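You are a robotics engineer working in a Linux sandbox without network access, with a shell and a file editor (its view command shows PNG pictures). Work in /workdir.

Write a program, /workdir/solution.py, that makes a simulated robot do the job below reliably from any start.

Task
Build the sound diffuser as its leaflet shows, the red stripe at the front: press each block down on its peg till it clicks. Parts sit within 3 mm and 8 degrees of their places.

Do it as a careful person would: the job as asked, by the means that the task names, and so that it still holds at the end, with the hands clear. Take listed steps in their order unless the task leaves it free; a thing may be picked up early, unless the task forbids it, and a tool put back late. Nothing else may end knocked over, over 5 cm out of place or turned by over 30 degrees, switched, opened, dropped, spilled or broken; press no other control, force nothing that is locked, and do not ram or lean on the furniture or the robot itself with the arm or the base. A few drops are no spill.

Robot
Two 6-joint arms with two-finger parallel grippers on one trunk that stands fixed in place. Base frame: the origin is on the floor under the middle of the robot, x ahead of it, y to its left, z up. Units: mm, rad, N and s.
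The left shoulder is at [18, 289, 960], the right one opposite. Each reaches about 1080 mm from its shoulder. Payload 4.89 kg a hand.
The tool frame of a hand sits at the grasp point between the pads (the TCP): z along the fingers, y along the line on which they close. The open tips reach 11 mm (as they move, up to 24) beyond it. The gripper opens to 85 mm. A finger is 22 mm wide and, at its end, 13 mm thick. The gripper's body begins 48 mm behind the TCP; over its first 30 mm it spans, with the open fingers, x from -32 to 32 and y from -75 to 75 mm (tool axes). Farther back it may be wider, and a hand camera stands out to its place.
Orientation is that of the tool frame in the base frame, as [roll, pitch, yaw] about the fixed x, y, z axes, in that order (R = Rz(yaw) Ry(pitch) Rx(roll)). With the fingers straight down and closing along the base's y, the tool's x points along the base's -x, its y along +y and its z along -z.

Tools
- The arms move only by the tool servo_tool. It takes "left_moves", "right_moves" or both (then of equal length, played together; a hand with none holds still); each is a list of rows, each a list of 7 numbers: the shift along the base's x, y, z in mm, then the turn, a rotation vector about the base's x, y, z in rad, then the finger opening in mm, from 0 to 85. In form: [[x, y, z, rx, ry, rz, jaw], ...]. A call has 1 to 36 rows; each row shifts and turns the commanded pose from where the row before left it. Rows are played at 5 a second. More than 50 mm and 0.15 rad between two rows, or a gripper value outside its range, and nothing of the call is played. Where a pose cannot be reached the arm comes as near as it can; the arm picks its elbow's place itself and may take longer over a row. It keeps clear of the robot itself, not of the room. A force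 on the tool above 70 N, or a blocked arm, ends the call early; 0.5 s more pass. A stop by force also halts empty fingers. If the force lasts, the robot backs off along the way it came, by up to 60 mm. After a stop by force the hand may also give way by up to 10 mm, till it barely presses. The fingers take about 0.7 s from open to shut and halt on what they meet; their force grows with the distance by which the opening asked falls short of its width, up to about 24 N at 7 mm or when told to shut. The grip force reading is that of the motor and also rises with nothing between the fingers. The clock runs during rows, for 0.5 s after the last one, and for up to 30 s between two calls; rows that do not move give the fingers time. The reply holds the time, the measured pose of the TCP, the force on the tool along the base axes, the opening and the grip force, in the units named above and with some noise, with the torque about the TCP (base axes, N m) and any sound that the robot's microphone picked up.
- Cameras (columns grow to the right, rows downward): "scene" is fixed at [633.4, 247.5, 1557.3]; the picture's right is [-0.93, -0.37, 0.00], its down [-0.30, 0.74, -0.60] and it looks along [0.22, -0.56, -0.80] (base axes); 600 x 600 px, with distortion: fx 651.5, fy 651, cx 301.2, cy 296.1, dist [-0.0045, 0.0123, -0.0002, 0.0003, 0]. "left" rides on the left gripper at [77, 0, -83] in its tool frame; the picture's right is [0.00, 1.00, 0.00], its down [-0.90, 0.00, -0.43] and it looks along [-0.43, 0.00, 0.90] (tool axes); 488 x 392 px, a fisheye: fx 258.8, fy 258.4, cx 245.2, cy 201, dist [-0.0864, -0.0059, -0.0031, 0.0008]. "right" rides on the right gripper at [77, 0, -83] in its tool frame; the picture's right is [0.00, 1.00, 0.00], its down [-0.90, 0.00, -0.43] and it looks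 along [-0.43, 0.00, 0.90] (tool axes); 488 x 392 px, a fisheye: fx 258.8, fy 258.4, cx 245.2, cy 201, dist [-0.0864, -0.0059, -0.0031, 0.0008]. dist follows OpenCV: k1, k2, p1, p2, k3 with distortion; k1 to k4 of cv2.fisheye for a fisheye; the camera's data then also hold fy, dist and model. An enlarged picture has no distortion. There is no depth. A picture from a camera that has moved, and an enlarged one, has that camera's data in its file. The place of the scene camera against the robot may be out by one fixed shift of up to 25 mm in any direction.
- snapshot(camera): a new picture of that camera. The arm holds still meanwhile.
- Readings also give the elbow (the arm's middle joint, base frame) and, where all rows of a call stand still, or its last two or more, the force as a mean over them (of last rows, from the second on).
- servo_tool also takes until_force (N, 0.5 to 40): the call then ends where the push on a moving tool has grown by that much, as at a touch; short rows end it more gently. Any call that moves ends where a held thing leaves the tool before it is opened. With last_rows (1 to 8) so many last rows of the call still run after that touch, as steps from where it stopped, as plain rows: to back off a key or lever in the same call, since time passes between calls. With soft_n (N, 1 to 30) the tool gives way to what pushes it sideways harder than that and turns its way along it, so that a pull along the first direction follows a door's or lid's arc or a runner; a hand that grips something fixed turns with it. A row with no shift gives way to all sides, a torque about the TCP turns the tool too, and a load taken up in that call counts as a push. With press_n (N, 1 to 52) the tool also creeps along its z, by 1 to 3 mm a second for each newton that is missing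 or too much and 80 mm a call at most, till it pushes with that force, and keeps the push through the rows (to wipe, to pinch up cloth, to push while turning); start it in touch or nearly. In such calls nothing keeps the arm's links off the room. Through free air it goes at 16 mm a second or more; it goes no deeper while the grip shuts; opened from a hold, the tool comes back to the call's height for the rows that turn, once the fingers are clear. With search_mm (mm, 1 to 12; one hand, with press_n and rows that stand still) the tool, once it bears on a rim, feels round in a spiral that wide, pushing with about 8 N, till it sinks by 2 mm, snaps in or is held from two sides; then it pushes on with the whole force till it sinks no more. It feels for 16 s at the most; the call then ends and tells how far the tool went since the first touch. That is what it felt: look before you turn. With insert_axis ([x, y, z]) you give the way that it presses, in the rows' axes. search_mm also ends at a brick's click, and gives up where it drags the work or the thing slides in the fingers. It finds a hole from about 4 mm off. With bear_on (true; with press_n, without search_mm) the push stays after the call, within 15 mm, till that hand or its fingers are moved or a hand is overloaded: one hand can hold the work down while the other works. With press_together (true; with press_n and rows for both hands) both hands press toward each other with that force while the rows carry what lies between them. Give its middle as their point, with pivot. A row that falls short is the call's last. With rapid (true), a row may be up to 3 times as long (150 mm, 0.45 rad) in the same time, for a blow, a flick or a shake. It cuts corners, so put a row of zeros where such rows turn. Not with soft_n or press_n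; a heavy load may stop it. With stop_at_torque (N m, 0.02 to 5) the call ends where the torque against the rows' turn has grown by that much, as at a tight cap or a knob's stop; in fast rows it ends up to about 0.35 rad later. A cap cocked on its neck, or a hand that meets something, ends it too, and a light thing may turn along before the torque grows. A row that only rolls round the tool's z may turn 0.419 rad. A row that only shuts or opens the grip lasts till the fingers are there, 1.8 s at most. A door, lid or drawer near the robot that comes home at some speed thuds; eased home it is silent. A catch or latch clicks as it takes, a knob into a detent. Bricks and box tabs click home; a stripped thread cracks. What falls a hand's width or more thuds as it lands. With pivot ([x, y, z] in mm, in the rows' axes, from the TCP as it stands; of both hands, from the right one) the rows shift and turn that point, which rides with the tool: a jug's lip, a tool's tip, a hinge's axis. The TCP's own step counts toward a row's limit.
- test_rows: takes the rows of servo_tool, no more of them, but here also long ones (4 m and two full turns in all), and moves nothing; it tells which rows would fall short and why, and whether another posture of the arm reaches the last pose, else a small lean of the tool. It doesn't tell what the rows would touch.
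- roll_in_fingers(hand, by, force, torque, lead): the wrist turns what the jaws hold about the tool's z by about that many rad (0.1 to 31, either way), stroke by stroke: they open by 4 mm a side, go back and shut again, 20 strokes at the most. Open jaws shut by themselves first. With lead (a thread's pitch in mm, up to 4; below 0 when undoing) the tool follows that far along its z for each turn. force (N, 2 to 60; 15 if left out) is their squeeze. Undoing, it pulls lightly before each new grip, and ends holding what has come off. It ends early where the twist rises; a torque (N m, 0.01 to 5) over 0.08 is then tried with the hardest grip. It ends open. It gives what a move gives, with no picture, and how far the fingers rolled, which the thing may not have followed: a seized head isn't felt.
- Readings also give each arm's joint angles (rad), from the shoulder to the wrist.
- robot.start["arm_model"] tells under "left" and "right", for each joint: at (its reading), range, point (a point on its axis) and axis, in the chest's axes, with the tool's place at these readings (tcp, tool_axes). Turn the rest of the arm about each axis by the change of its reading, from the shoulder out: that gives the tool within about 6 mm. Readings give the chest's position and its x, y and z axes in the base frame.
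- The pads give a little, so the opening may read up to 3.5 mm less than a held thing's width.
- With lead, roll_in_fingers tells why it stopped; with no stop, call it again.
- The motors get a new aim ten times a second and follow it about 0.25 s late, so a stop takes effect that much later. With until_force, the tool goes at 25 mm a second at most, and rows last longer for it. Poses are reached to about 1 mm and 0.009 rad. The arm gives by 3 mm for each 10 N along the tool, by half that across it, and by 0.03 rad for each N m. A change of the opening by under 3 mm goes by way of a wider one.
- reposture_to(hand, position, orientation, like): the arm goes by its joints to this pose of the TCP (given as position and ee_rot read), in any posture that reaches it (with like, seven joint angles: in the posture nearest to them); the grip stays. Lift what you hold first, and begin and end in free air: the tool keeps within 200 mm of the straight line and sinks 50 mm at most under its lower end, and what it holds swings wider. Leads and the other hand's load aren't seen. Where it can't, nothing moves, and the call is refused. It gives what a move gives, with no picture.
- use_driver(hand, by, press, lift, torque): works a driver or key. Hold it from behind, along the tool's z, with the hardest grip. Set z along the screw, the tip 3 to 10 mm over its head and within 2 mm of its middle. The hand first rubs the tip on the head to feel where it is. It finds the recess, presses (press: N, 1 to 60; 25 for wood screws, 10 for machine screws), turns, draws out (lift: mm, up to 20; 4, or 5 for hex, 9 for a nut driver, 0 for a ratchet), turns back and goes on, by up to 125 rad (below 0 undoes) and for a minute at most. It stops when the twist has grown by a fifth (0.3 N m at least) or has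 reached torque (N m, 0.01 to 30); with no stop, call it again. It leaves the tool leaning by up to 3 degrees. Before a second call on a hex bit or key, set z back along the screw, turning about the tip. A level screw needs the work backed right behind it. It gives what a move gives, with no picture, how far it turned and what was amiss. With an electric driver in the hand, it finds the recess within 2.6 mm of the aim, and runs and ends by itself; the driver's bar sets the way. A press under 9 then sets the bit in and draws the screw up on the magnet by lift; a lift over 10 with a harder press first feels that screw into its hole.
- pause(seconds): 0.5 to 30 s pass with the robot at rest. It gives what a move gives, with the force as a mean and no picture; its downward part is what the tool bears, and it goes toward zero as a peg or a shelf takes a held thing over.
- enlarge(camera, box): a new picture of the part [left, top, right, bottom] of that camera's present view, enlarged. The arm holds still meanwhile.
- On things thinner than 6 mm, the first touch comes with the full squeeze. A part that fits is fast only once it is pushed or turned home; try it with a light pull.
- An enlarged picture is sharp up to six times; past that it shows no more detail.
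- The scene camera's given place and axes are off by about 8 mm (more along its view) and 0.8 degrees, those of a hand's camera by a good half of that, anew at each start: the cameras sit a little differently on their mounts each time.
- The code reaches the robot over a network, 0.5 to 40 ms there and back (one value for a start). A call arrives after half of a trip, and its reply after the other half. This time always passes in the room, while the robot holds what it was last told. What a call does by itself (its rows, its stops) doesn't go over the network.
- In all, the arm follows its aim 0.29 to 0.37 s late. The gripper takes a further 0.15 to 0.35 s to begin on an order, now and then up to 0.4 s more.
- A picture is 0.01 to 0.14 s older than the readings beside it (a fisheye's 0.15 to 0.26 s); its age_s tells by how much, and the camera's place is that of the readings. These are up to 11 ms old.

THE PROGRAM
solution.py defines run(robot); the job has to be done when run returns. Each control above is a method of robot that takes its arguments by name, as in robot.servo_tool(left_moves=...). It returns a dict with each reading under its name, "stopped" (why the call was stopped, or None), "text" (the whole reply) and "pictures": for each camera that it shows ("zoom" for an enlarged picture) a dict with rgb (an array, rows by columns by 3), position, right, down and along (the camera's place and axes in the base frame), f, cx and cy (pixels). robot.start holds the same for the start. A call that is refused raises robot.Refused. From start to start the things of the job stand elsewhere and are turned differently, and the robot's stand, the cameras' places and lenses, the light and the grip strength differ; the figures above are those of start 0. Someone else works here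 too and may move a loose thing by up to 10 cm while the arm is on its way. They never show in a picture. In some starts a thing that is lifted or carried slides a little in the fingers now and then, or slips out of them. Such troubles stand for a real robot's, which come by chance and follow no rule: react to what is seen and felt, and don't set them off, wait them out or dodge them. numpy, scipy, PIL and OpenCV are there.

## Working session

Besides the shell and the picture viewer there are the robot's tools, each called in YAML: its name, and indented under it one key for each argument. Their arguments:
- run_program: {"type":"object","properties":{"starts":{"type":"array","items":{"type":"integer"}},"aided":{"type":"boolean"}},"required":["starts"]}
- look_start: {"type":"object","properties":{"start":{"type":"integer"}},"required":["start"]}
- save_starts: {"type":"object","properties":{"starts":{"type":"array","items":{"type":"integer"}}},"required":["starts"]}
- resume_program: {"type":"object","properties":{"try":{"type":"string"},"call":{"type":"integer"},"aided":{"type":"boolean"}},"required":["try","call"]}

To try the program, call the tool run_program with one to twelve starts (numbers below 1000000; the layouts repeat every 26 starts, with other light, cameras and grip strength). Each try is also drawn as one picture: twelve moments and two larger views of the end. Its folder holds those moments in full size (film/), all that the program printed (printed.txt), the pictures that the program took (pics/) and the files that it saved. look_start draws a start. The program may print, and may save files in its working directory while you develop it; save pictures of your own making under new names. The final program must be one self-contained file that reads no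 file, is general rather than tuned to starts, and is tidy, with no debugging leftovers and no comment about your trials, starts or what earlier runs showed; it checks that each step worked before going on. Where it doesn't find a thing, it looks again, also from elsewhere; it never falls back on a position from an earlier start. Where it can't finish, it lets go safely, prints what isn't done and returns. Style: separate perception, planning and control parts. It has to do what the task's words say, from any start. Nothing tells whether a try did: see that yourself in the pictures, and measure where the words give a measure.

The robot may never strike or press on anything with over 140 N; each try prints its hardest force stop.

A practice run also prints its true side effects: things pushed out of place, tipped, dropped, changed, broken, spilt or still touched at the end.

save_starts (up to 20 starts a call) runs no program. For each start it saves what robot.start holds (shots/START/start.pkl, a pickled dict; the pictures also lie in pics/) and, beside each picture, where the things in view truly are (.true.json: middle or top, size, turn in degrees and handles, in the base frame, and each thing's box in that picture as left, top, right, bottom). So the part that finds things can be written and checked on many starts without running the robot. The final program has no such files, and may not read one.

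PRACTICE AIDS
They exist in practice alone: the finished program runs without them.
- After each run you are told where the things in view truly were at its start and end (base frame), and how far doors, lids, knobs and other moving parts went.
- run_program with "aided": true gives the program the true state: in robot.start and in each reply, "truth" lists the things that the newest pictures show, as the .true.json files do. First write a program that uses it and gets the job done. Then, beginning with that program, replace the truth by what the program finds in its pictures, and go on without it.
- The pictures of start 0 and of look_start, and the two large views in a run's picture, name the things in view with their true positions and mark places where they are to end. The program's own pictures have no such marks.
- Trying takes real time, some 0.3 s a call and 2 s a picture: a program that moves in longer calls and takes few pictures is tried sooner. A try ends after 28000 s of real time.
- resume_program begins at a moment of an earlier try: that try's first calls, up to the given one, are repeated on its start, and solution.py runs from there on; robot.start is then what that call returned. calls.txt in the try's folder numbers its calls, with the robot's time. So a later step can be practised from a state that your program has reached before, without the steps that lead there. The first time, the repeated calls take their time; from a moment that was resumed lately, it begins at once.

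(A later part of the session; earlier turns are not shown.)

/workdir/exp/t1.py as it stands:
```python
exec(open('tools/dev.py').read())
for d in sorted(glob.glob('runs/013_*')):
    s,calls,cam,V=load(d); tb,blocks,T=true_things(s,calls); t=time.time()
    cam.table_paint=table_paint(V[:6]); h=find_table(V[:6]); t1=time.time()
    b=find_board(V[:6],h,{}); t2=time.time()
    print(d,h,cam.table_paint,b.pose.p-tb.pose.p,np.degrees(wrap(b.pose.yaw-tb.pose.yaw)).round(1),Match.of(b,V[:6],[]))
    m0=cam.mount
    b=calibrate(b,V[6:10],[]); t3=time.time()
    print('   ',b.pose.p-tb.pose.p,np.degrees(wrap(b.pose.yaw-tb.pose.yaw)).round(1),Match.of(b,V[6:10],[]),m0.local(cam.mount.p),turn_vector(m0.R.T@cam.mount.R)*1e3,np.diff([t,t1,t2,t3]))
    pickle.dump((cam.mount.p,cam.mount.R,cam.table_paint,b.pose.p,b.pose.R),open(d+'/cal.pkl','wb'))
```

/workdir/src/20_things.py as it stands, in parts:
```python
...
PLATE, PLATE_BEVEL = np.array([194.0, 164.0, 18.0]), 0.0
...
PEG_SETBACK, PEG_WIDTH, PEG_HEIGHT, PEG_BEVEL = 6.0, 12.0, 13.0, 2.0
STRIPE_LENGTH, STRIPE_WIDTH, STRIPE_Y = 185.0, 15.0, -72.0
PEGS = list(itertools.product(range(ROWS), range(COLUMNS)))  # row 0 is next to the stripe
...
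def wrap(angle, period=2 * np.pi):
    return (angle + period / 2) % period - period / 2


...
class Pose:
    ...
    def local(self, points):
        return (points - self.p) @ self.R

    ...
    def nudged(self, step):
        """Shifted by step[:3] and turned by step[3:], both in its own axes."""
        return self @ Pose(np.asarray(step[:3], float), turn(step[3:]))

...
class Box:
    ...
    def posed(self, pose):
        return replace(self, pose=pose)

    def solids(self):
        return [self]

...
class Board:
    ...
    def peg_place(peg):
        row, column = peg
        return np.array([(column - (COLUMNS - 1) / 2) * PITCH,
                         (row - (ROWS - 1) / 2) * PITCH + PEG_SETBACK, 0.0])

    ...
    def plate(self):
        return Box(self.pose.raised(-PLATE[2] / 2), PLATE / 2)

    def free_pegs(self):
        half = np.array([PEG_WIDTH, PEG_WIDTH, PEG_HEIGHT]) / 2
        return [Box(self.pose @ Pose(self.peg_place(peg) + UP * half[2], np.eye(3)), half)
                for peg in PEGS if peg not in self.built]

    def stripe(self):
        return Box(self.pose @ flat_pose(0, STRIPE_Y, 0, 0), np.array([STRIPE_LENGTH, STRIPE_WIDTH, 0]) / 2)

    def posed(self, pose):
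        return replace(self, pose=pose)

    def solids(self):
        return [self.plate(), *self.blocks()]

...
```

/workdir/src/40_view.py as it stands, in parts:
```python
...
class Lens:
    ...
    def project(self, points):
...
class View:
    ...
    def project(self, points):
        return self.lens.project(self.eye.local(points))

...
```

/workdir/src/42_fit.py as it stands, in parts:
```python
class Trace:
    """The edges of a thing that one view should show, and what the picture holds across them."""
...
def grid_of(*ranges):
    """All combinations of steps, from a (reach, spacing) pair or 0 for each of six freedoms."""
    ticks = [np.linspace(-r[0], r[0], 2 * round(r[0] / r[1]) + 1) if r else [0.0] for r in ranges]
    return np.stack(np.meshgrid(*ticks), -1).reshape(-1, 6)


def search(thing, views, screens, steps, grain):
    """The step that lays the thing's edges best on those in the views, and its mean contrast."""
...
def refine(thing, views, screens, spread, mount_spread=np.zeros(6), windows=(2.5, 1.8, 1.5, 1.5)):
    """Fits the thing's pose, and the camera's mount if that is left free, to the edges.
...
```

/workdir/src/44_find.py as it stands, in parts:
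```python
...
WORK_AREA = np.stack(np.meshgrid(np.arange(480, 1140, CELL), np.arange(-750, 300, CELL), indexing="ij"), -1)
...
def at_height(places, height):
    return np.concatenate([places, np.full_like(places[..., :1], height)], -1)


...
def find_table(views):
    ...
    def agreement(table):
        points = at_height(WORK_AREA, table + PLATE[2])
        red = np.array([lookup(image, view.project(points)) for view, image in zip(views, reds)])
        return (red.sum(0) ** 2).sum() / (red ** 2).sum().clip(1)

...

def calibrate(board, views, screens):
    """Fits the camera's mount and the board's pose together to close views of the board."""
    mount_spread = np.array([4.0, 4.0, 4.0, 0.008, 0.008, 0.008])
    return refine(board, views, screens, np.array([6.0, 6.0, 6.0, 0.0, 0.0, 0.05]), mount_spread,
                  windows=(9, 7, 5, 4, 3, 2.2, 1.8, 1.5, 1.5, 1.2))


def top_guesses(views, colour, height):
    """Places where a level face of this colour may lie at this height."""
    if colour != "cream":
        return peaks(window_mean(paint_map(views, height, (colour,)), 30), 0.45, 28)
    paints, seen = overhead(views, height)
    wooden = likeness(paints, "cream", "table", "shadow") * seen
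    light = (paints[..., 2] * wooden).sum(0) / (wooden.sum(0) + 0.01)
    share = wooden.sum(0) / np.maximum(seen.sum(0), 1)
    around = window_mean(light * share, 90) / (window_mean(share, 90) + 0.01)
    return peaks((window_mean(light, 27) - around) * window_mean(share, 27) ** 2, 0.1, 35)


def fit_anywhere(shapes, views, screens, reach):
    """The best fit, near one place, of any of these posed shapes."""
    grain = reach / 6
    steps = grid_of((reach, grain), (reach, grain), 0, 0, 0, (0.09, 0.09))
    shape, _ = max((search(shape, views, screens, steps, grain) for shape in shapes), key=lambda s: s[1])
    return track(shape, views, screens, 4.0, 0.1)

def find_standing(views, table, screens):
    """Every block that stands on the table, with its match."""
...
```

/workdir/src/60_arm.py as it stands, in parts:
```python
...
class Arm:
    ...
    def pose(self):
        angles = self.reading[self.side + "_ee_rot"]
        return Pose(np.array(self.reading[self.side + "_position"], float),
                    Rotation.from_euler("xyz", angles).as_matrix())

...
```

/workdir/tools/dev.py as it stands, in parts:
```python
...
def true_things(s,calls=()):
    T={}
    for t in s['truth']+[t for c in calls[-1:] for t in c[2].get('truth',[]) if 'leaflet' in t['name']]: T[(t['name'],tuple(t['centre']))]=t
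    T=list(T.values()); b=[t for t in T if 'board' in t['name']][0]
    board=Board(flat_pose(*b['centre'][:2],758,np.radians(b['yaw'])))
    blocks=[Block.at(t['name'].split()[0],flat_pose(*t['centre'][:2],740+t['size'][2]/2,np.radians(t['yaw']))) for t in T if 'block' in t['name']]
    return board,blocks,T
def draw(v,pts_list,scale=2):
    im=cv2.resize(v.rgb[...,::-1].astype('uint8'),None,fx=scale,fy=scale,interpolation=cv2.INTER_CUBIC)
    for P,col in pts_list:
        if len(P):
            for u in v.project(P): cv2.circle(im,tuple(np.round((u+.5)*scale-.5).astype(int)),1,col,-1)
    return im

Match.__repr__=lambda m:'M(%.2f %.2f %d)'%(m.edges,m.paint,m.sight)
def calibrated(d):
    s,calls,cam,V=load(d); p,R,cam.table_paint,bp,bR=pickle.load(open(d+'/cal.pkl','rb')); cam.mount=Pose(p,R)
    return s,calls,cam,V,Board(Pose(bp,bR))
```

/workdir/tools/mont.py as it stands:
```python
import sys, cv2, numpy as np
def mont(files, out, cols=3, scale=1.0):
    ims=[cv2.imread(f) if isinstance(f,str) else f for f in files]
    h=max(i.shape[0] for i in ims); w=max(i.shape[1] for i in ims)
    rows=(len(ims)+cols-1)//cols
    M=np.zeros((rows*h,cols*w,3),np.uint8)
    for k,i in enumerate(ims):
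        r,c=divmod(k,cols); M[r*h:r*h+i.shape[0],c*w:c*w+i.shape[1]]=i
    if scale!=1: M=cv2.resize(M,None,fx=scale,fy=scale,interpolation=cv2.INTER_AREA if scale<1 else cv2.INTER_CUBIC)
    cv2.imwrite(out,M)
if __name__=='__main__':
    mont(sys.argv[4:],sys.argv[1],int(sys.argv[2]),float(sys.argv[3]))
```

```bash
cd /workdir && python3 - <<'E'
s=open('src/44_find.py').read()
s=s.replace("points = at_height(WORK_AREA, table + PLATE[2])\n        red =","points = at_height(WORK_AREA[::2, ::2], table + PLATE[2])\n        red =")
a=s.index('def calibrate'); b=s.index('def top_guesses')
s=s[:a]+'''def calibrate(board, views, screens):
    """Fits the camera's mount and the board's pose together to close views of the board."""
    spread = np.array([8.0, 8.0, 8.0, 0.0, 0.0, 0.05, 5.0, 5.0, 5.0, 0.008, 0.008, 0.008])
    steps = grid_of((21, 3), (21, 3), (24, 6), 0, 0, (0.05, 0.025))
    sightings = []
    for view in views:
        alone = search(board, [view], screens, steps, 3.0)[0]
        alone = refine(alone, [view], screens, np.array([4, 4, 6, 0.01, 0.01, 0.03]), windows=(5, 4, 3, 2))
        sightings.append(view.project(alone.plate().corners()))
    camera, mount = views[0].camera, views[0].camera.mount

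    def adopt(step):
        camera.mount = mount.nudged(step[6:] * spread[6:])
        return board.posed(board.pose.nudged(step[:6] * spread[:6]))

    def misses(step):
        corners = adopt(step).plate().corners()
        return np.concatenate([step] + [(view.project(corners) - seen).ravel() / 2
                                        for view, seen in zip(views, sightings)])

    rough = adopt(least_squares(misses, np.zeros(12), loss="soft_l1").x)
    return refine(rough, views, screens, spread[:6], spread[6:], windows=(3, 2.2, 1.8, 1.5, 1.2, 1.2))


'''+s[b:]
open('src/44_find.py','w').write(s)
E
python3 exp/t1.py
cat > exp/t2.py <<'E'
exec(open('tools/dev.py').read())
for d in sorted(glob.glob('runs/013_*')):
    s,calls,cam,V,b=calibrated(d); tb,blocks,T=true_things(s,calls); t=time.time()
    F=find_standing(V[:6],b.table,b.solids()); print(d,time.time()-t); got=set(); L=[]
    for k,m in F:
        o=min(blocks,key=lambda o:np.linalg.norm(o.pose.p-k.pose.p)+100*(o.colour!=k.colour)); e=k.pose.p-o.pose.p
        if np.linalg.norm(e)<6: got.add(id(o)); L.append([*e[:2],np.degrees(wrap(k.pose.yaw-o.pose.yaw,np.pi/2)),m.edges,m.paint])
        else: print('   false',k.colour,k.pose.p,m)
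    L=np.array(L); print('  missed',[(o.colour,o.pose.p) for o in blocks if id(o) not in got],abs(L[:,:3]).max(0),L[:,3],L[:,4])
E
python3 exp/t2.py
```

```text
runs/013_start0 746.0 [ 0.17 -0.29  4.73] [-0.3   4.61  6.  ] -0.2 M(0.73 0.86 2085)
    [-0.2  -0.54 -0.74] 0.0 M(0.79 0.96 1714) [-6.31 -2.45  5.22] [ 9.7   2.3  -5.48] [2.95 3.84 2.03]
runs/013_start10 754.0 [ 0.06 -0.23  4.54] [-8.8  -4.68 14.  ] -0.4 M(0.72 0.95 2256)
    [0.61 0.6  1.67] -1.0 M(0.78 0.96 1803) [ 5.06  4.06 11.54] [ 3.96 -8.05  6.73] [2.61 3.89 1.83]
runs/013_start14 746.0 [ 0.17 -0.32  4.74] [-3.9  -8.06  6.  ] -0.3 M(0.76 0.88 2001)
    [-0.16 -0.35 -0.81] -0.4 M(0.80 0.97 1710) [6.47 0.63 3.36] [-2.13 -1.32  2.7 ] [2.58 4.14 1.85]
runs/013_start2 736.0 [ 0.23 -0.33  4.82] [-2.74  2.27 -4.  ] -0.2 M(0.89 0.88 1517)
    [-0.65  0.44 -0.95] -0.7 M(0.81 0.97 1708) [ 0.08  2.51 -2.95] [-1.9  -9.51  6.29] [2.75 3.74 1.77]
runs/013_start21 750.0 [ 0.18 -0.31  4.71] [-3.37 -1.14 10.  ] -0.4 M(0.69 0.92 2276)
    [-0.02  0.3  -0.58] -0.3 M(0.79 0.94 1746) [ 0.92 -1.86  5.99] [ 3.62 -1.95  2.18] [2.69 3.91 1.68]
runs/013_start24 734.0 [ 0.17 -0.3   4.7 ] [ 0.2   4.09 -6.  ] -0.2 M(0.84 0.94 2671)
    [-0.2   0.09 -1.19] -0.4 M(0.79 0.96 1746) [-4.87 -0.39 -3.35] [-4.16  0.4   1.96] [2.57 3.75 1.6 ]
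runs/013_start4 740.0 [ 0.19 -0.32  4.82] [ 2.67 -5.54  0.  ] -0.6 M(0.87 0.90 2624)
    [ 0.61  0.09 -0.1 ] -0.7 M(0.78 0.97 1729) [ 4.06 -1.48 -1.89] [0.06 2.32 1.67] [2.18 3.74 1.61]
runs/013_start7 748.0 [ 0.18 -0.32  4.79] [-7.16 -2.71  8.  ] 0.4 M(0.72 0.86 2526)
    [ 0.03 -0.09 -0.87] 0.3 M(0.80 0.99 1752) [-1.53 -1.66  7.6 ] [-4.77  4.49  8.03] [2.1  3.6  1.71]
runs/013_start0 19.659660816192627
   false cream [ 884.87 -511.88  754.26] M(0.52 0.65 362)
   false cream [819.17  14.91 754.26] M(0.39 0.82 343)
   false cream [ 645.16 -598.41  754.26] M(0.34 0.95 133)
   false cream [ 677.4  -647.71  754.26] M(0.24 0.97 136)
   false cream [ 639.74 -754.99  754.26] M(0.55 0.90 75)
   false cream [ 787.4  -496.42  754.26] M(0.41 0.87 186)
   false cream [ 653.49 -219.57  754.26] M(0.28 0.99 225)
   false cream [ 653.27 -263.88  754.26] M(0.29 0.99 225)
   false cream [930.14  87.94 754.26] M(0.45 0.81 232)
   false orange [ 813.23 -435.58  766.76] M(0.55 0.28 348)
   false orange [ 831.39 -130.8   766.76] M(0.46 0.29 379)
   false orange [1051.57 -256.45  766.76] M(0.50 0.22 353)
   false orange [ 684.48 -378.27  766.76] M(0.38 0.30 279)
   false orange [ 821.14 -442.21  766.76] M(0.54 0.44 358)
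   false orange [1020.14 -294.26  766.76] M(0.54 0.14 423)
   false orange [800.87 -84.93 766.76] M(0.46 0.16 465)
   false orange [ 856.86 -491.65  766.76] M(0.56 0.45 391)
   false teal [728.61 242.65 779.26] M(0.29 0.40 221)
   false teal [727.06 280.12 779.26] M(0.37 0.56 206)
   false teal [726.51 269.   779.26] M(0.32 0.47 182)
   false teal [774.13 237.65 779.26] M(0.43 0.78 218)
   false teal [764.15 312.59 779.26] M(0.53 0.97 175)
   false teal [770.26 178.63 779.26] M(0.40 0.34 230)
   false teal [770.67 244.7  779.26] M(0.40 0.81 211)
   false teal [769.2  282.36 779.26] M(0.43 0.90 190)
   false teal [797.51 194.95 779.26] M(0.53 0.40 243)
   false teal [820.97 310.72 779.26] M(0.28 0.98 220)
   false teal [812.23 223.65 779.26] M(0.52 0.48 228)
   false teal [817.79 244.54 779.26] M(0.43 0.66 255)
   false brown [ 623.07 -673.7   791.76] M(0.45 0.39 104)
   false brown [926.95 -40.43 791.76] M(0.50 0.38 455)
   false brown [ 886.47 -411.67  791.76] M(0.54 0.41 603)
   false brown [ 918.37 -500.71  791.76] M(0.44 0.43 549)
   false brown [ 921.41 -436.1   791.76] M(0.42 0.56 594)
   false brown [ 601.25 -610.76  791.76] M(0.41 0.39 166)
   false brown [ 629.73 -653.61  791.76] M(0.53 0.29 154)
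   false brown [ 877.53 -390.1   791.76] M(0.48 0.16 588)
   false brown [913.98 -64.34 791.76] M(0.49 0.29 389)
   false brown [ 873.91 -459.18  791.76] M(0.54 0.54 567)
  missed [('teal', array([854., -26., 780.])), ('teal', array([ 841., -385.,  780.])), ('teal', array([931., -90., 780.])), ('brown', array([934. , -20. , 792.5]))] [1.58 1.1  1.72] [0.79 0.91 0.85 0.97 0.97 0.91 0.86 0.85] [0.92 0.95 1.   0.99 0.95 0.96 0.85 0.8 ]
runs/013_start10 16.94524383544922
   false cream [ 612.8  -495.44  756.67] M(0.43 1.00 134)
   false cream [ 626.91 -593.91  756.67] M(0.29 0.90 132)
   false cream [ 627.38 -581.96  756.67] M(0.38 0.89 131)
   false cream [ 622.95 -739.86  756.67] M(0.39 0.92 59)
   false cream [ 647.22 -627.48  756.67] M(0.25 0.89 123)
   false cream [ 646.09 -683.18  756.67] M(0.44 0.91 63)
   false cream [ 615.27 -193.48  756.67] M(0.25 0.97 199)
   false cream [ 615.3  -222.99  756.67] M(0.25 0.99 209)
   false cream [610.51 197.27 756.67] M(0.34 0.99 162)
   false orange [ 812.31 -425.19  769.17] M(0.47 0.14 356)
   false orange [ 665.1  -207.94  769.17] M(0.35 0.26 257)
   false orange [1104.68 -283.99  769.17] M(0.54 0.16 316)
   false orange [ 651.19 -330.71  769.17] M(0.33 0.32 257)
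   false orange [1077.64 -348.35  769.17] M(0.53 0.12 354)
   false teal [684.65 271.57 781.67] M(0.36 0.58 227)
   false teal [684.02 293.34 781.67] M(0.42 0.74 240)
   false teal [725.22 277.84 781.67] M(0.36 0.88 194)
   false teal [729.5  243.55 781.67] M(0.44 0.76 187)
   false teal [736.15 196.28 781.67] M(0.55 0.40 233)
   false teal [725.39 271.18 781.67] M(0.42 0.85 196)
   false teal [723.39 309.   781.67] M(0.43 1.00 181)
   false teal [737.13 211.05 781.67] M(0.46 0.52 229)
   false teal [771.22 244.64 781.67] M(0.44 0.73 206)
   false teal [763.58 271.57 781.67] M(0.33 0.88 183)
   false teal [769.6  199.38 781.67] M(0.51 0.41 222)
   false brown [ 909.68 -107.3   794.17] M(0.42 0.31 392)
   false brown [ 823.62 -372.58  794.17] M(0.48 0.37 495)
   false brown [ 822.88 -372.7   794.17] M(0.50 0.36 495)
   false brown [ 929.11 -490.49  794.17] M(0.42 0.57 552)
   false brown [ 902.   -136.75  794.17] M(0.33 0.18 419)
   false brown [ 821.57 -427.44  794.17] M(0.46 0.30 407)
   false brown [ 950.56 -448.95  794.17] M(0.45 0.31 517)
   false brown [ 882.13 -365.29  794.17] M(0.42 0.21 597)
   false brown [888.36 -55.95 794.17] M(0.35 0.15 384)
  missed [('teal', array([ 763., -404.,  780.])), ('teal', array([821., -28., 780.]))] [2.76 2.38 7.58] [0.9  0.78 0.7  0.71 0.68 0.73 0.73 0.78 0.74 0.72 0.62] [1.   0.97 0.99 0.74 0.89 0.91 0.74 0.85 0.86 0.72 0.7 ]
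runs/013_start14 16.66376233100891
   false cream [ 596.92 -604.61  754.19] M(0.33 0.96 96)
   false cream [ 597.14 -586.54  754.19] M(0.28 0.97 107)
   false cream [ 642.08 -659.42  754.19] M(0.47 0.86 98)
   false cream [618.46 295.43 754.19] M(0.56 0.77 146)
   false cream [ 614.65 -213.94  754.19] M(0.30 0.99 209)
   false cream [ 611.66 -517.04  754.19] M(0.33 0.99 150)
   false cream [619.11 267.29 754.19] M(0.46 0.80 175)
   false cream [607.48  24.77 754.19] M(0.32 0.99 134)
   false cream [607.47 -12.95 754.19] M(0.31 0.99 134)
   false orange [ 864.05 -484.4   766.69] M(0.51 0.26 378)
   false orange [ 720.57 -461.46  766.69] M(0.48 0.41 192)
   false orange [1050.34 -334.51  766.69] M(0.57 0.14 396)
   false orange [ 667.89 -271.95  766.69] M(0.45 0.27 200)
   false orange [1004.15 -396.49  766.69] M(0.52 0.12 348)
   false teal [677.84 210.86 779.19] M(0.38 0.81 264)
   false teal [657.93 294.62 779.19] M(0.32 0.79 241)
   false teal [665.27 237.22 779.19] M(0.39 0.80 274)
   false teal [680.42 243.62 779.19] M(0.34 1.00 251)
   false teal [683.31 292.66 779.19] M(0.31 1.00 261)
   false teal [718.19 209.65 779.19] M(0.49 0.97 254)
   false teal [721.11 258.46 779.19] M(0.27 1.00 212)
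   false teal [716.31 285.19 779.19] M(0.34 1.00 201)
   false teal [724.06 152.57 779.19] M(0.49 0.75 259)
   false teal [727.72 109.44 779.19] M(0.37 0.53 270)
   false teal [724.17 294.83 779.19] M(0.35 1.00 192)
   false teal [721.04 210.5  779.19] M(0.43 1.00 240)
   false brown [ 854.3  -567.12  791.69] M(0.50 0.50 362)
   false brown [ 884.76 -469.89  791.69] M(0.51 0.49 526)
   false brown [ 875.55 -152.36  791.69] M(0.48 0.31 593)
   false brown [ 904.47 -418.19  791.69] M(0.51 0.32 540)
   false brown [1022.52 -400.26  791.69] M(0.51 0.37 386)
   false brown [1048.07 -241.71  791.69] M(0.54 0.24 493)
   false brown [ 884.44 -414.67  791.69] M(0.47 0.30 478)
  missed [('teal', array([ 818., -108.,  780.])), ('teal', array([ 808., -511.,  780.])), ('teal', array([ 848., -191.,  780.]))] [1.28 1.46 2.1 ] [0.82 0.81 0.81 0.99 0.75 0.97 0.76 0.84 0.86 0.74] [0.99 0.96 0.99 0.95 0.95 0.84 0.85 0.86 0.54 0.85]
runs/013_start2 17.64244556427002
   false cream [ 653.45 -659.01  754.05] M(0.45 0.98 112)
   false cream [ 607.14 -603.49  754.05] M(0.44 0.98 126)
   false cream [804.4  -88.91 754.05] M(0.47 0.76 375)
   false cream [619.64 268.52 754.05] M(0.48 0.79 175)
   false cream [ 614.51 -213.25  754.05] M(0.28 0.98 209)
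   false cream [ 601.35 -576.67  754.05] M(0.38 0.94 123)
   false cream [ 614.65 -250.31  754.05] M(0.30 0.99 209)
   false cream [607.64  23.67 754.05] M(0.30 0.99 134)
   false cream [623.17 240.76 754.05] M(0.39 0.81 190)
   false orange [ 745.03 -520.26  766.55] M(0.56 0.40 199)
   false orange [ 703.45 -470.05  766.55] M(0.48 0.24 129)
   false orange [1016.73 -376.65  766.55] M(0.51 0.14 395)
   false orange [ 791.66 -226.38  766.55] M(0.44 0.25 348)
   false orange [ 968.58 -438.06  766.55] M(0.55 0.08 407)
   false orange [1021.88 -279.67  766.55] M(0.53 0.08 457)
   false orange [ 742.72 -510.36  766.55] M(0.54 0.45 204)
   false orange [ 797.87 -167.95  766.55] M(0.52 0.28 457)
   false orange [ 777.29 -552.58  766.55] M(0.55 0.71 186)
   false teal [677.8  211.33 779.05] M(0.35 0.83 264)
   false teal [665.76 238.23 779.05] M(0.40 0.80 273)
   false teal [658.55 295.72 779.05] M(0.33 0.78 241)
   false teal [674.77 240.96 779.05] M(0.36 0.99 278)
   false teal [718.5  211.18 779.05] M(0.43 0.99 274)
   false teal [719.77 283.96 779.05] M(0.33 1.00 237)
   false teal [715.22 240.34 779.05] M(0.37 1.00 230)
   false teal [717.03 283.36 779.05] M(0.31 1.00 198)
   false teal [724.89 153.11 779.05] M(0.43 0.76 245)
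   false teal [735.53 108.39 779.05] M(0.45 0.39 307)
   false teal [718.29 212.46 779.05] M(0.46 0.97 273)
   false teal [724.53 296.06 779.05] M(0.33 1.00 188)
   false brown [ 603.21 -693.98  791.55] M(0.44 0.56 132)
   false brown [ 604.69 -703.9   791.55] M(0.49 0.54 97)
   false brown [ 841.1  -508.51  791.55] M(0.51 0.45 353)
   false brown [ 586.68 -662.32  791.55] M(0.34 0.58 132)
   false brown [ 845.93 -556.52  791.55] M(0.46 0.48 389)
   false brown [ 841.64 -116.14  791.55] M(0.50 0.41 515)
   false brown [ 610.86 -686.67  791.55] M(0.48 0.46 97)
   false brown [ 591.05 -744.47  791.55] M(0.67 0.50 116)
   false brown [1036.12 -287.5   791.55] M(0.50 0.44 559)
  missed [('teal', array([ 754., -124.,  780.])), ('teal', array([ 891., -443.,  780.])), ('teal', array([ 900., -182.,  780.]))] [1.86 1.81 1.99] [0.73 0.81 0.76 0.98 0.94 0.81 0.81 0.78 0.8 ] [0.97 0.99 0.86 0.97 0.96 0.89 0.85 0.85 0.78]
runs/013_start21 18.721547603607178
   false cream [ 596.75 -608.28  754.42] M(0.29 0.94 96)
   false cream [619.04 294.82 754.42] M(0.52 0.76 138)
   false cream [ 660.12 -660.27  754.42] M(0.35 0.97 105)
   false cream [619.86 266.86 754.42] M(0.50 0.79 155)
   false cream [ 588.94 -568.39  754.42] M(0.32 0.85 122)
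   false cream [623.13 225.74 754.42] M(0.35 0.90 184)
   false cream [ 779.47 -100.66  754.42] M(0.33 0.84 359)
   false cream [ 614.61 -197.18  754.42] M(0.26 0.99 204)
   false cream [ 881.71 -606.32  754.42] M(0.41 0.78 225)
   false orange [ 773.97 -549.99  766.92] M(0.52 0.63 186)
   false orange [ 772.11 -495.53  766.92] M(0.52 0.38 213)
   false orange [1043.2  -309.33  766.92] M(0.51 0.19 386)
   false orange [ 763.66 -245.55  766.92] M(0.43 0.26 257)
   false orange [ 992.18 -364.72  766.92] M(0.52 0.12 311)
   false orange [ 820.27 -561.38  766.92] M(0.52 0.33 251)
   false orange [ 733.79 -197.86  766.92] M(0.43 0.10 257)
   false orange [ 811.82 -540.29  766.92] M(0.48 0.33 250)
   false teal [682.33 207.7  779.42] M(0.41 0.85 291)
   false teal [677.71 284.1  779.42] M(0.31 0.98 257)
   false teal [680.93 234.06 779.42] M(0.42 1.00 250)
   false teal [683.54 291.8  779.42] M(0.31 1.00 255)
   false teal [716.32 280.96 779.42] M(0.30 1.00 225)
   false teal [718.48 208.82 779.42] M(0.46 0.97 262)
   false teal [724.91 151.95 779.42] M(0.49 0.77 222)
   false teal [715.27 224.18 779.42] M(0.37 0.98 226)
   false teal [717.46 293.84 779.42] M(0.37 1.00 190)
   false teal [736.75  99.44 779.42] M(0.40 0.32 307)
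   false teal [722.   209.33 779.42] M(0.44 1.00 235)
   false teal [733.   143.43 779.42] M(0.37 0.81 253)
   false brown [ 927.62 -558.99  791.92] M(0.48 0.63 500)
   false brown [ 905.41 -549.    791.92] M(0.56 0.62 451)
   false brown [ 611.84 -671.37  791.92] M(0.44 0.46 132)
   false brown [ 610.23 -688.39  791.92] M(0.49 0.43 97)
   false brown [ 595.62 -599.28  791.92] M(0.26 0.28 159)
   false brown [ 902.79 -140.56  791.92] M(0.43 0.33 460)
   false brown [ 621.6  -655.79  791.92] M(0.46 0.28 144)
   false brown [ 823.27 -524.75  791.92] M(0.47 0.26 311)
   false brown [ 592.09 -567.06  791.92] M(0.29 0.28 125)
   false brown [ 580.55 -661.41  791.92] M(0.31 0.64 120)
  missed [('teal', array([ 815., -120.,  780.])), ('teal', array([ 723., -374.,  780.])), ('teal', array([ 856., -213.,  780.])), ('brown', array([ 924. , -102. ,  792.5]))] [1.91 1.43 2.09] [0.86 0.78 0.86 0.88 0.94 0.99 0.88 0.81 0.79] [1.   0.93 0.99 0.97 0.89 1.   0.97 0.86 0.81]
runs/013_start24 19.636427402496338
   false cream [ 638.45 -748.36  753.81] M(0.54 0.90 75)
   false cream [ 639.66 -604.89  753.81] M(0.34 0.96 130)
   false cream [ 630.59 -643.62  753.81] M(0.38 0.91 113)
   false cream [ 740.89 -496.07  753.81] M(0.32 1.00 150)
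   false cream [ 652.71 -700.79  753.81] M(0.50 0.92 87)
   false cream [ 661.43 -673.99  753.81] M(0.32 0.96 116)
   false cream [ 793.25 -496.72  753.81] M(0.40 0.93 193)
   false cream [654.52 248.08 753.81] M(0.42 0.99 196)
   false cream [ 654.32 -202.82  753.81] M(0.28 0.99 209)
   false orange [ 827.35 -443.3   766.31] M(0.47 0.41 377)
   false orange [1119.69 -322.94  766.31] M(0.56 0.19 335)
   false orange [ 767.26 -255.72  766.31] M(0.44 0.27 283)
   false orange [ 732.51 -363.93  766.31] M(0.56 0.35 257)
   false orange [ 734.47 -210.28  766.31] M(0.40 0.14 257)
   false orange [ 792.46 -495.19  766.31] M(0.44 0.14 234)
   false orange [1075.04 -386.85  766.31] M(0.57 0.15 384)
   false orange [1139.9  -201.95  766.31] M(0.56 0.10 279)
   false orange [ 832.54 -470.67  766.31] M(0.50 0.78 371)
   false teal [727.42 267.5  778.81] M(0.23 0.52 225)
   false teal [714.46 310.63 778.81] M(0.41 0.68 208)
   false teal [768.7  269.44 778.81] M(0.34 0.85 208)
   false teal [775.22 235.03 778.81] M(0.39 0.74 222)
   false teal [765.33 177.27 778.81] M(0.47 0.38 169)
   false teal [764.06 310.05 778.81] M(0.46 0.96 194)
   false teal [772.25 250.36 778.81] M(0.44 0.90 220)
   false teal [801.29 211.55 778.81] M(0.47 0.49 242)
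   false teal [814.06 272.04 778.81] M(0.30 0.89 235)
   false teal [812.99 222.17 778.81] M(0.51 0.44 231)
   false teal [826.23 308.95 778.81] M(0.33 0.97 183)
   false teal [825.45 273.16 778.81] M(0.42 0.80 224)
   false brown [ 859.57 -419.    791.31] M(0.42 0.46 642)
   false brown [984.34 -78.78 791.31] M(0.45 0.52 466)
   false brown [ 875.72 -478.15  791.31] M(0.46 0.53 509)
   false brown [ 878.18 -375.91  791.31] M(0.42 0.20 571)
   false brown [ 868.76 -484.4   791.31] M(0.60 0.52 564)
   false brown [ 848.74 -447.04  791.31] M(0.48 0.33 568)
   false brown [ 957.42 -128.71  791.31] M(0.37 0.26 514)
   false brown [1148.93 -201.57  791.31] M(0.57 0.25 396)
  missed [('teal', array([911.,   3., 780.])), ('teal', array([ 742., -322.,  780.])), ('teal', array([816., -22., 780.]))] [1.22 0.97 2.24] [0.89 0.81 0.87 0.94 0.96 0.95 0.8  0.94 0.92 0.94] [1.   0.99 0.99 0.97 0.9  0.91 0.91 0.9  0.87 0.9 ]
runs/013_start4 17.98262929916382
   false cream [ 636.56 -753.21  754.9 ] M(0.53 0.94 75)
   false cream [ 639.09 -596.87  754.9 ] M(0.33 0.93 130)
   false cream [ 659.41 -644.16  754.9 ] M(0.26 0.95 133)
   false cream [ 650.52 -708.83  754.9 ] M(0.40 0.96 61)
   false cream [ 843.99 -501.82  754.9 ] M(0.46 0.89 278)
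   false cream [ 658.41 -497.8   754.9 ] M(0.38 1.00 118)
   false cream [655.07 249.31 754.9 ] M(0.36 0.99 194)
   false cream [ 810.25 -287.93  754.9 ] M(0.29 0.88 299)
   false cream [655.31 185.58 754.9 ] M(0.33 0.99 209)
   false orange [1130.25 -390.47  767.4 ] M(0.58 0.13 357)
   false orange [ 850.81 -446.41  767.4 ] M(0.43 0.29 443)
   false orange [ 802.98 -141.96  767.4 ] M(0.44 0.37 443)
   false orange [ 713.67 -354.82  767.4 ] M(0.47 0.27 257)
   false orange [1088.97 -445.88  767.4 ] M(0.55 0.15 287)
   false orange [1148.07 -264.12  767.4 ] M(0.54 0.08 269)
   false teal [720.31 268.75 779.9 ] M(0.31 0.43 235)
   false teal [733.39 247.62 779.9 ] M(0.32 0.54 199)
   false teal [728.34 312.42 779.9 ] M(0.42 0.78 181)
   false teal [770.72 249.77 779.9 ] M(0.35 0.85 219)
   false teal [771.39 176.69 779.9 ] M(0.39 0.29 245)
   false teal [770.39 295.81 779.9 ] M(0.36 0.98 194)
   false teal [769.31 252.87 779.9 ] M(0.35 0.83 217)
   false teal [795.82 206.15 779.9 ] M(0.46 0.47 244)
   false teal [775.44 296.89 779.9 ] M(0.36 1.00 198)
   false teal [810.85 229.52 779.9 ] M(0.39 0.53 256)
   false teal [806.92 201.72 779.9 ] M(0.46 0.30 281)
   false teal [821.85 240.07 779.9 ] M(0.43 0.62 264)
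   false brown [ 969.19 -119.76  792.4 ] M(0.43 0.40 564)
   false brown [ 907.84 -404.29  792.4 ] M(0.43 0.40 513)
   false brown [ 914.97 -395.44  792.4 ] M(0.41 0.35 480)
   false brown [ 787.66 -331.59  792.4 ] M(0.51 0.36 422)
   false brown [ 924.39 -445.28  792.4 ] M(0.48 0.61 604)
   false brown [ 964.25 -143.43  792.4 ] M(0.41 0.29 528)
   false brown [1143.19 -260.36  792.4 ] M(0.59 0.27 373)
   false brown [1106.32 -449.99  792.4 ] M(0.55 0.32 379)
   false brown [ 975.02 -101.18  792.4 ] M(0.43 0.52 516)
  missed [('teal', array([822., -26., 780.])), ('teal', array([ 750., -318.,  780.])), ('teal', array([ 818., -203.,  780.]))] [2.12 1.06 0.87] [0.99 0.82 0.83 0.87 0.9  0.84 0.88 0.95 0.8 ] [1.   0.98 0.97 0.94 0.86 0.79 0.9  0.9  0.78]
runs/013_start7 18.7780978679657
   false cream [ 657.72 -636.74  754.13] M(0.23 0.96 107)
   false cream [ 645.55 -610.33  754.13] M(0.39 0.96 121)
   false cream [ 864.3  -558.22  754.13] M(0.47 0.90 221)
   false cream [ 645.81 -749.75  754.13] M(0.54 0.89 75)
   false cream [ 956.03 -429.56  754.13] M(0.42 0.92 317)
   false cream [ 656.39 -215.42  754.13] M(0.22 0.99 193)
   false cream [661.09 298.71 754.13] M(0.35 0.97 170)
   false cream [ 657.01 -545.43  754.13] M(0.32 0.99 150)
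   false cream [928.52  58.58 754.13] M(0.41 0.63 271)
   false orange [ 750.22 -388.56  766.63] M(0.44 0.25 257)
   false orange [ 780.3  -495.47  766.63] M(0.48 0.28 216)
   false orange [ 796.84 -204.17  766.63] M(0.39 0.31 375)
   false orange [1116.73 -484.62  766.63] M(0.57 0.18 257)
   false orange [ 765.56 -158.4   766.63] M(0.41 0.22 352)
   false orange [ 816.31 -521.62  766.63] M(0.64 0.70 240)
   false orange [1150.94 -326.59  766.63] M(0.58 0.18 349)
   false teal [729.03 206.38 779.13] M(0.29 0.54 192)
   false teal [721.04 275.87 779.13] M(0.42 0.96 230)
   false teal [713.86 283.74 779.13] M(0.46 0.88 229)
   false teal [726.42 229.2  779.13] M(0.28 0.66 206)
   false teal [764.1  267.58 779.13] M(0.40 0.98 198)
   false teal [761.23 284.78 779.13] M(0.41 1.00 193)
   false teal [770.38 200.03 779.13] M(0.36 0.85 222)
   false teal [772.55 148.73 779.13] M(0.39 0.41 279)
   false teal [774.51 173.39 779.13] M(0.36 0.72 240)
   false teal [766.81 242.16 779.13] M(0.41 0.95 213)
   false teal [763.94 274.01 779.13] M(0.43 1.00 194)
   false teal [774.64 197.12 779.13] M(0.38 0.92 222)
   false brown [ 989.43 -507.32  791.63] M(0.54 0.75 500)
   false brown [ 870.2  -483.02  791.63] M(0.37 0.28 456)
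   false brown [911.32 -79.21 791.63] M(0.44 0.37 374)
   false brown [ 624.84 -654.07  791.63] M(0.41 0.34 146)
   false brown [ 885.29 -105.79  791.63] M(0.47 0.19 484)
   false brown [ 902.39 -438.01  791.63] M(0.46 0.37 568)
   false brown [ 947.46 -476.66  791.63] M(0.49 0.58 546)
   false brown [1129.5  -475.16  791.63] M(0.53 0.29 342)
   false brown [ 628.7  -664.52  791.63] M(0.42 0.30 105)
  missed [('teal', array([839., -80., 780.])), ('teal', array([ 708., -341.,  780.])), ('teal', array([ 929., -185.,  780.]))] [1.21 1.42 1.65] [0.89 0.85 0.84 0.95 0.93 0.95 0.86 0.89 0.93] [1.   0.99 0.98 0.92 0.93 0.95 0.91 0.87 0.66]
```

```bash
cd /workdir && cat > /tmp/a.py <<'E'
exec(open('tools/dev.py').read())
for d in sorted(glob.glob('runs/013_*')):
    s,calls,cam,V,b=calibrated(d); out=[]
    for v in V[6:10]:
        t=Trace(v,b,[]); m,w=t.misses(1.5); a=refine(b,[v],[],np.array([4,4,4,0,0,.03]))
        out.append('%.2f %s'%(np.median(abs(m[w>.8])),a.pose.p-b.pose.p))
    print(d[9:],*out)
    for k in range(2):
        b=refine(b,V[6:10],[],np.array([8,8,8,0,0,.05]),np.array([5,5,5,.008,.008,.008]))
    print('     z',b.pose.p[2],cam.mount.p, [calls[v.call-1][2]['pictures']['zoom']['age_s'] for v in V[6:10]])
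s,calls,cam,V,b=calibrated('runs/013_start10')
mont([draw(v,[(Trace(v,b,[]).points,(0,255,0))],1.5) for v in V[6:10]],'view/a.png',2)
E
python3 /tmp/a.py
```

```text
start0 0.23 [ 0.16 -0.03 -0.12] 0.22 [ 0.11  0.03 -0.1 ] 0.23 [-0.09  0.07  0.08] 0.22 [-0.   -0.02  0.08]
     z 757.3735201136144 [ 76.92  -6.57 -78.38] [0.257, 0.234, 0.245, 0.246]
start10 0.23 [-0.65  0.29 -0.01] 0.23 [ 0.44 -0.12 -0.05] 0.22 [-0.23  0.13  0.06] 0.23 [-0.04 -0.28  0.15]
     z 759.574199614911 [ 68.18   5.6  -75.31] [0.162, 0.181, 0.176, 0.169]
start14 0.22 [ 0.08  0.11 -0.14] 0.22 [-0.   -0.07 -0.12] 0.22 [ 0.08 -0.05  0.22] 0.22 [-0.09 -0.03 -0.03]
     z 757.2585185559071 [ 74.9    6.53 -81.33] [0.223, 0.215, 0.231, 0.214]
start2 0.30 [ 0.11  0.05 -0.15] 0.15 [ 0.02 -0.05 -0.26] 0.22 [0.11 0.03 0.15] 0.15 [-0.15  0.02  0.16]
     z 757.1172356538628 [ 75.95   0.23 -87.83] [0.193, 0.166, 0.161, 0.178]
start21 0.30 [ 0.08  0.17 -0.13] 0.15 [ 0.06 -0.04 -0.15] 0.22 [-0.03 -0.1   0.13] 0.22 [-0.02 -0.12  0.06]
     z 757.3700242232321 [ 76.09   1.1  -77.76] [0.182, 0.185, 0.167, 0.16]
start24 0.30 [ 0.2  -0.23 -0.13] 0.22 [-0.04  0.11 -0.33] 0.23 [-0.09 -0.11  0.52] 0.15 [-0.02  0.22  0.06]
     z 756.8466990742241 [ 78.89  -4.89 -86.85] [0.235, 0.234, 0.22, 0.219]
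start4 0.30 [ 0.11 -0.01 -0.15] 0.22 [ 0.06  0.05 -0.39] 0.22 [-0.08  0.04  0.26] 0.22 [-0.01 -0.02 -0.05]
     z 757.9149466002108 [ 79.26   3.96 -85.03] [0.193, 0.194, 0.193, 0.216]
start7 0.30 [ 0.34  0.27 -0.52] 0.22 [ 0.25 -0.11  0.04] 0.23 [-0.03  0.03  0.31] 0.23 [-0.24 -0.21  0.06]
     z 757.240741960608 [ 75.16  -1.38 -76.56] [0.232, 0.259, 0.242, 0.226]
```

View /workdir/view/a.png

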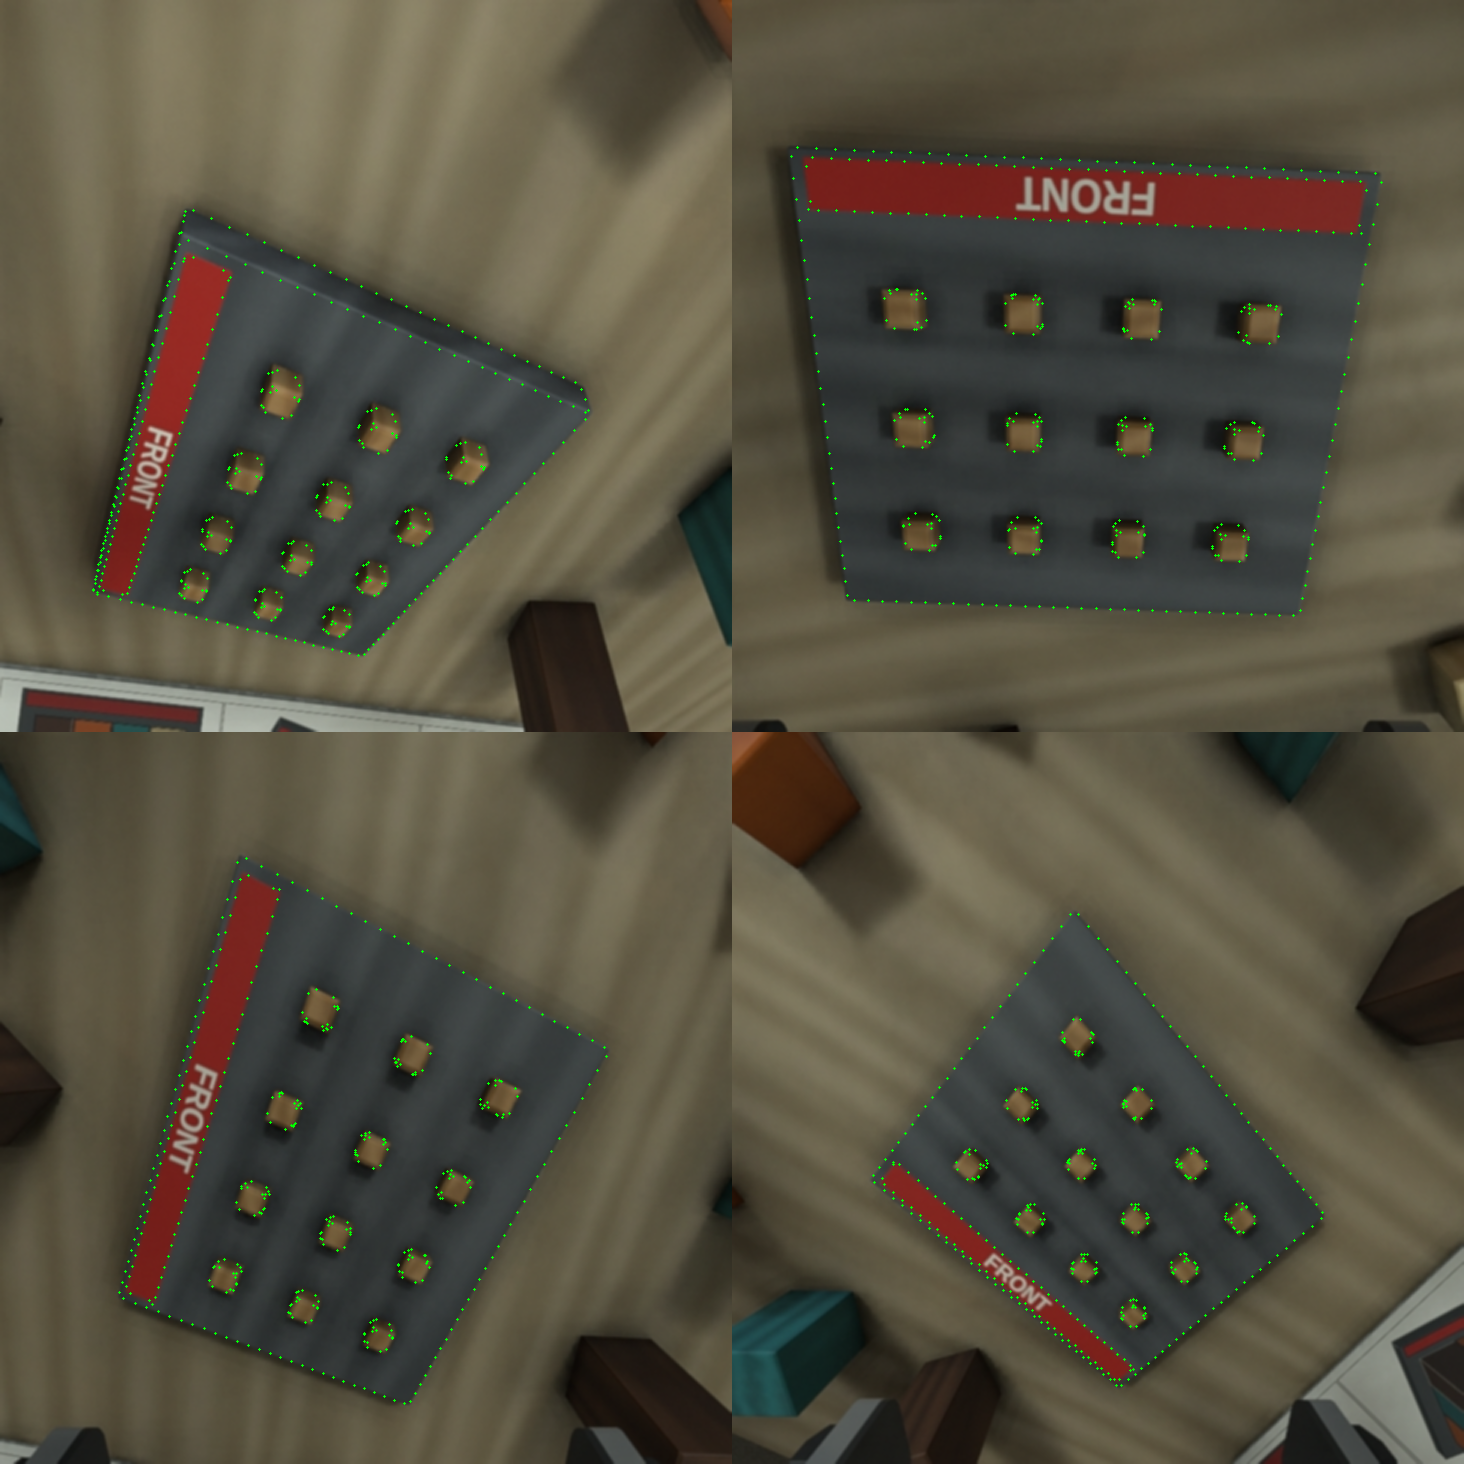

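```bash
cd /workdir && cat > /tmp/a.py <<'E'
exec(open('tools/dev.py').read())
def parts(b,eye):
    return {'plate':b.plate().outline(eye,6.,PLATE_BEVEL),'stripe':b.stripe().outline(eye,6.),'pegs':tuple(map(np.vstack,zip(*[p.outline(eye,6.,PEG_BEVEL) for p in b.free_pegs()])))}
class Part:
    def __init__(s,b,names): s.b,s.names,s.pose=b,names,b.pose
    def outline(s,eye): P=parts(s.b,eye); return map(np.vstack,zip(*[P[n] for n in s.names]))
    def solids(s): return s.b.solids()
    def posed(s,p): return Part(s.b.posed(p),s.names)
D=[calibrated(d) for d in sorted(glob.glob('runs/013_*'))]
import collections
for PLATE_BEVEL in (0.,1.5):
  acc=collections.defaultdict(list)
  for s,calls,cam,V,b in D:
    b=refine(b,V[6:10],[],np.array([8,8,8,0,0,.05]),np.array([5,5,5,.008,.008,.008]))
    for v in V[6:10]:
        for n in ('plate','stripe','pegs'):
            t=Trace(v,Part(b,[n]),[]); m,w=t.misses(1.5); L=b.pose.local(t.points); a=t.across@b.pose.R
            if n=='pegs': L=L-np.array([b.peg_place(p) for p in PEGS])[np.linalg.norm(L[:,None,:2]-np.array([b.peg_place(p)[:2] for p in PEGS]),axis=2).argmin(1)]
            if n=='stripe': L=L-[0,STRIPE_Y,0]
            H={'plate':PLATE[:2]/2,'stripe':np.array([STRIPE_LENGTH,STRIPE_WIDTH])/2,'pegs':np.array([6,6])}[n]
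            e=b.pose.local(v.eye.p)
            for l,aa,mm,ww,p in zip(L,a,m,w,b.pose.local(t.points)):
                k=int((abs(l[:2])-H).argmax()); sg=np.sign(l[k])
                if ww>.6 and abs(aa[k])>.4: acc[n,'xy'[k]+'-+'[int(sg>0)] if n!='pegs' else '',round(l[2]/4)*4,'near' if (e-p)[k]*sg>0 else 'far'].append(mm*np.sign(aa[k])*sg)
  print(PLATE_BEVEL,' | '.join('%s %s %d %s: %.2f±%.2f'%(*k,np.median(x),np.std(x)) for k,x in sorted(acc.items()) if len(x)>60))
for s,calls,cam,V,b in D:
    out=[]
    for sc in (.99,1,1.01):
        for v in V[6:10]: v.lens.focal=v.lens.focal*sc
        c=calibrate(b,V[6:10],[])
        r=np.concatenate([(lambda m,w:m[w>.8])(*Trace(v,c,[]).misses(1.5)) for v in V[6:10]])
        out.append('%.3f %.1f'%(np.mean(np.minimum(abs(r),.7)),c.pose.p[2]))
        for v in V[6:10]: v.lens.focal=v.lens.focal/sc
    print(out)
E
python3 /tmp/a.py
```

```text
0.0 pegs  0 near: 0.00±0.60 | pegs  4 far: 0.30±0.36 | pegs  4 near: -0.07±0.68 | pegs  12 far: -0.07±0.29 | pegs  12 near: 0.82±0.63 | plate x+ -16 near: -1.20±0.52 | plate x+ 0 far: 0.07±0.25 | plate x+ 0 near: 0.07±0.21 | plate x- 0 far: 0.07±0.27 | plate y+ 0 far: 0.00±0.21 | plate y+ 0 near: -0.19±0.18 | plate y- -16 near: -0.15±0.52 | plate y- 0 far: 0.23±0.43 | plate y- 0 near: 0.45±0.23 | stripe y+ 0 far: 0.30±0.17 | stripe y+ 0 near: 0.07±0.18 | stripe y- 0 far: 0.00±0.21 | stripe y- 0 near: -0.07±0.13
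1.5 pegs  0 near: 0.00±0.68 | pegs  4 far: 0.30±0.38 | pegs  4 near: -0.07±0.68 | pegs  12 far: -0.15±0.33 | pegs  12 near: 0.75±0.65 | plate x+ -16 near: -0.15±0.34 | plate x+ 0 far: 0.23±0.28 | plate x+ 0 near: 0.60±0.31 | plate x- 0 far: 0.30±0.40 | plate y+ -16 near: -0.90±0.43 | plate y+ 0 far: 0.07±0.30 | plate y+ 0 near: 0.00±0.15 | plate y- -16 near: 0.00±0.36 | plate y- 0 far: 0.38±0.82 | plate y- 0 near: 0.97±0.20 | stripe y+ 0 far: 0.22±0.15 | stripe y+ 0 near: 0.07±0.16 | stripe y- 0 far: 0.00±0.19 | stripe y- 0 near: -0.07±0.15
['0.345 757.5', '0.345 757.7', '0.343 758.3']
['0.335 758.8', '0.336 759.0', '0.342 759.2']
['0.349 757.2', '0.345 757.3', '0.346 757.3']
['0.318 757.2', '0.322 757.1', '0.320 757.1']
['0.345 757.4', '0.334 757.5', '0.335 757.7']
['0.342 756.8', '0.337 757.1', '0.340 757.3']
['0.331 758.0', '0.328 758.1', '0.325 758.2']
['0.350 758.2', '0.349 758.3', '0.356 758.3']
```

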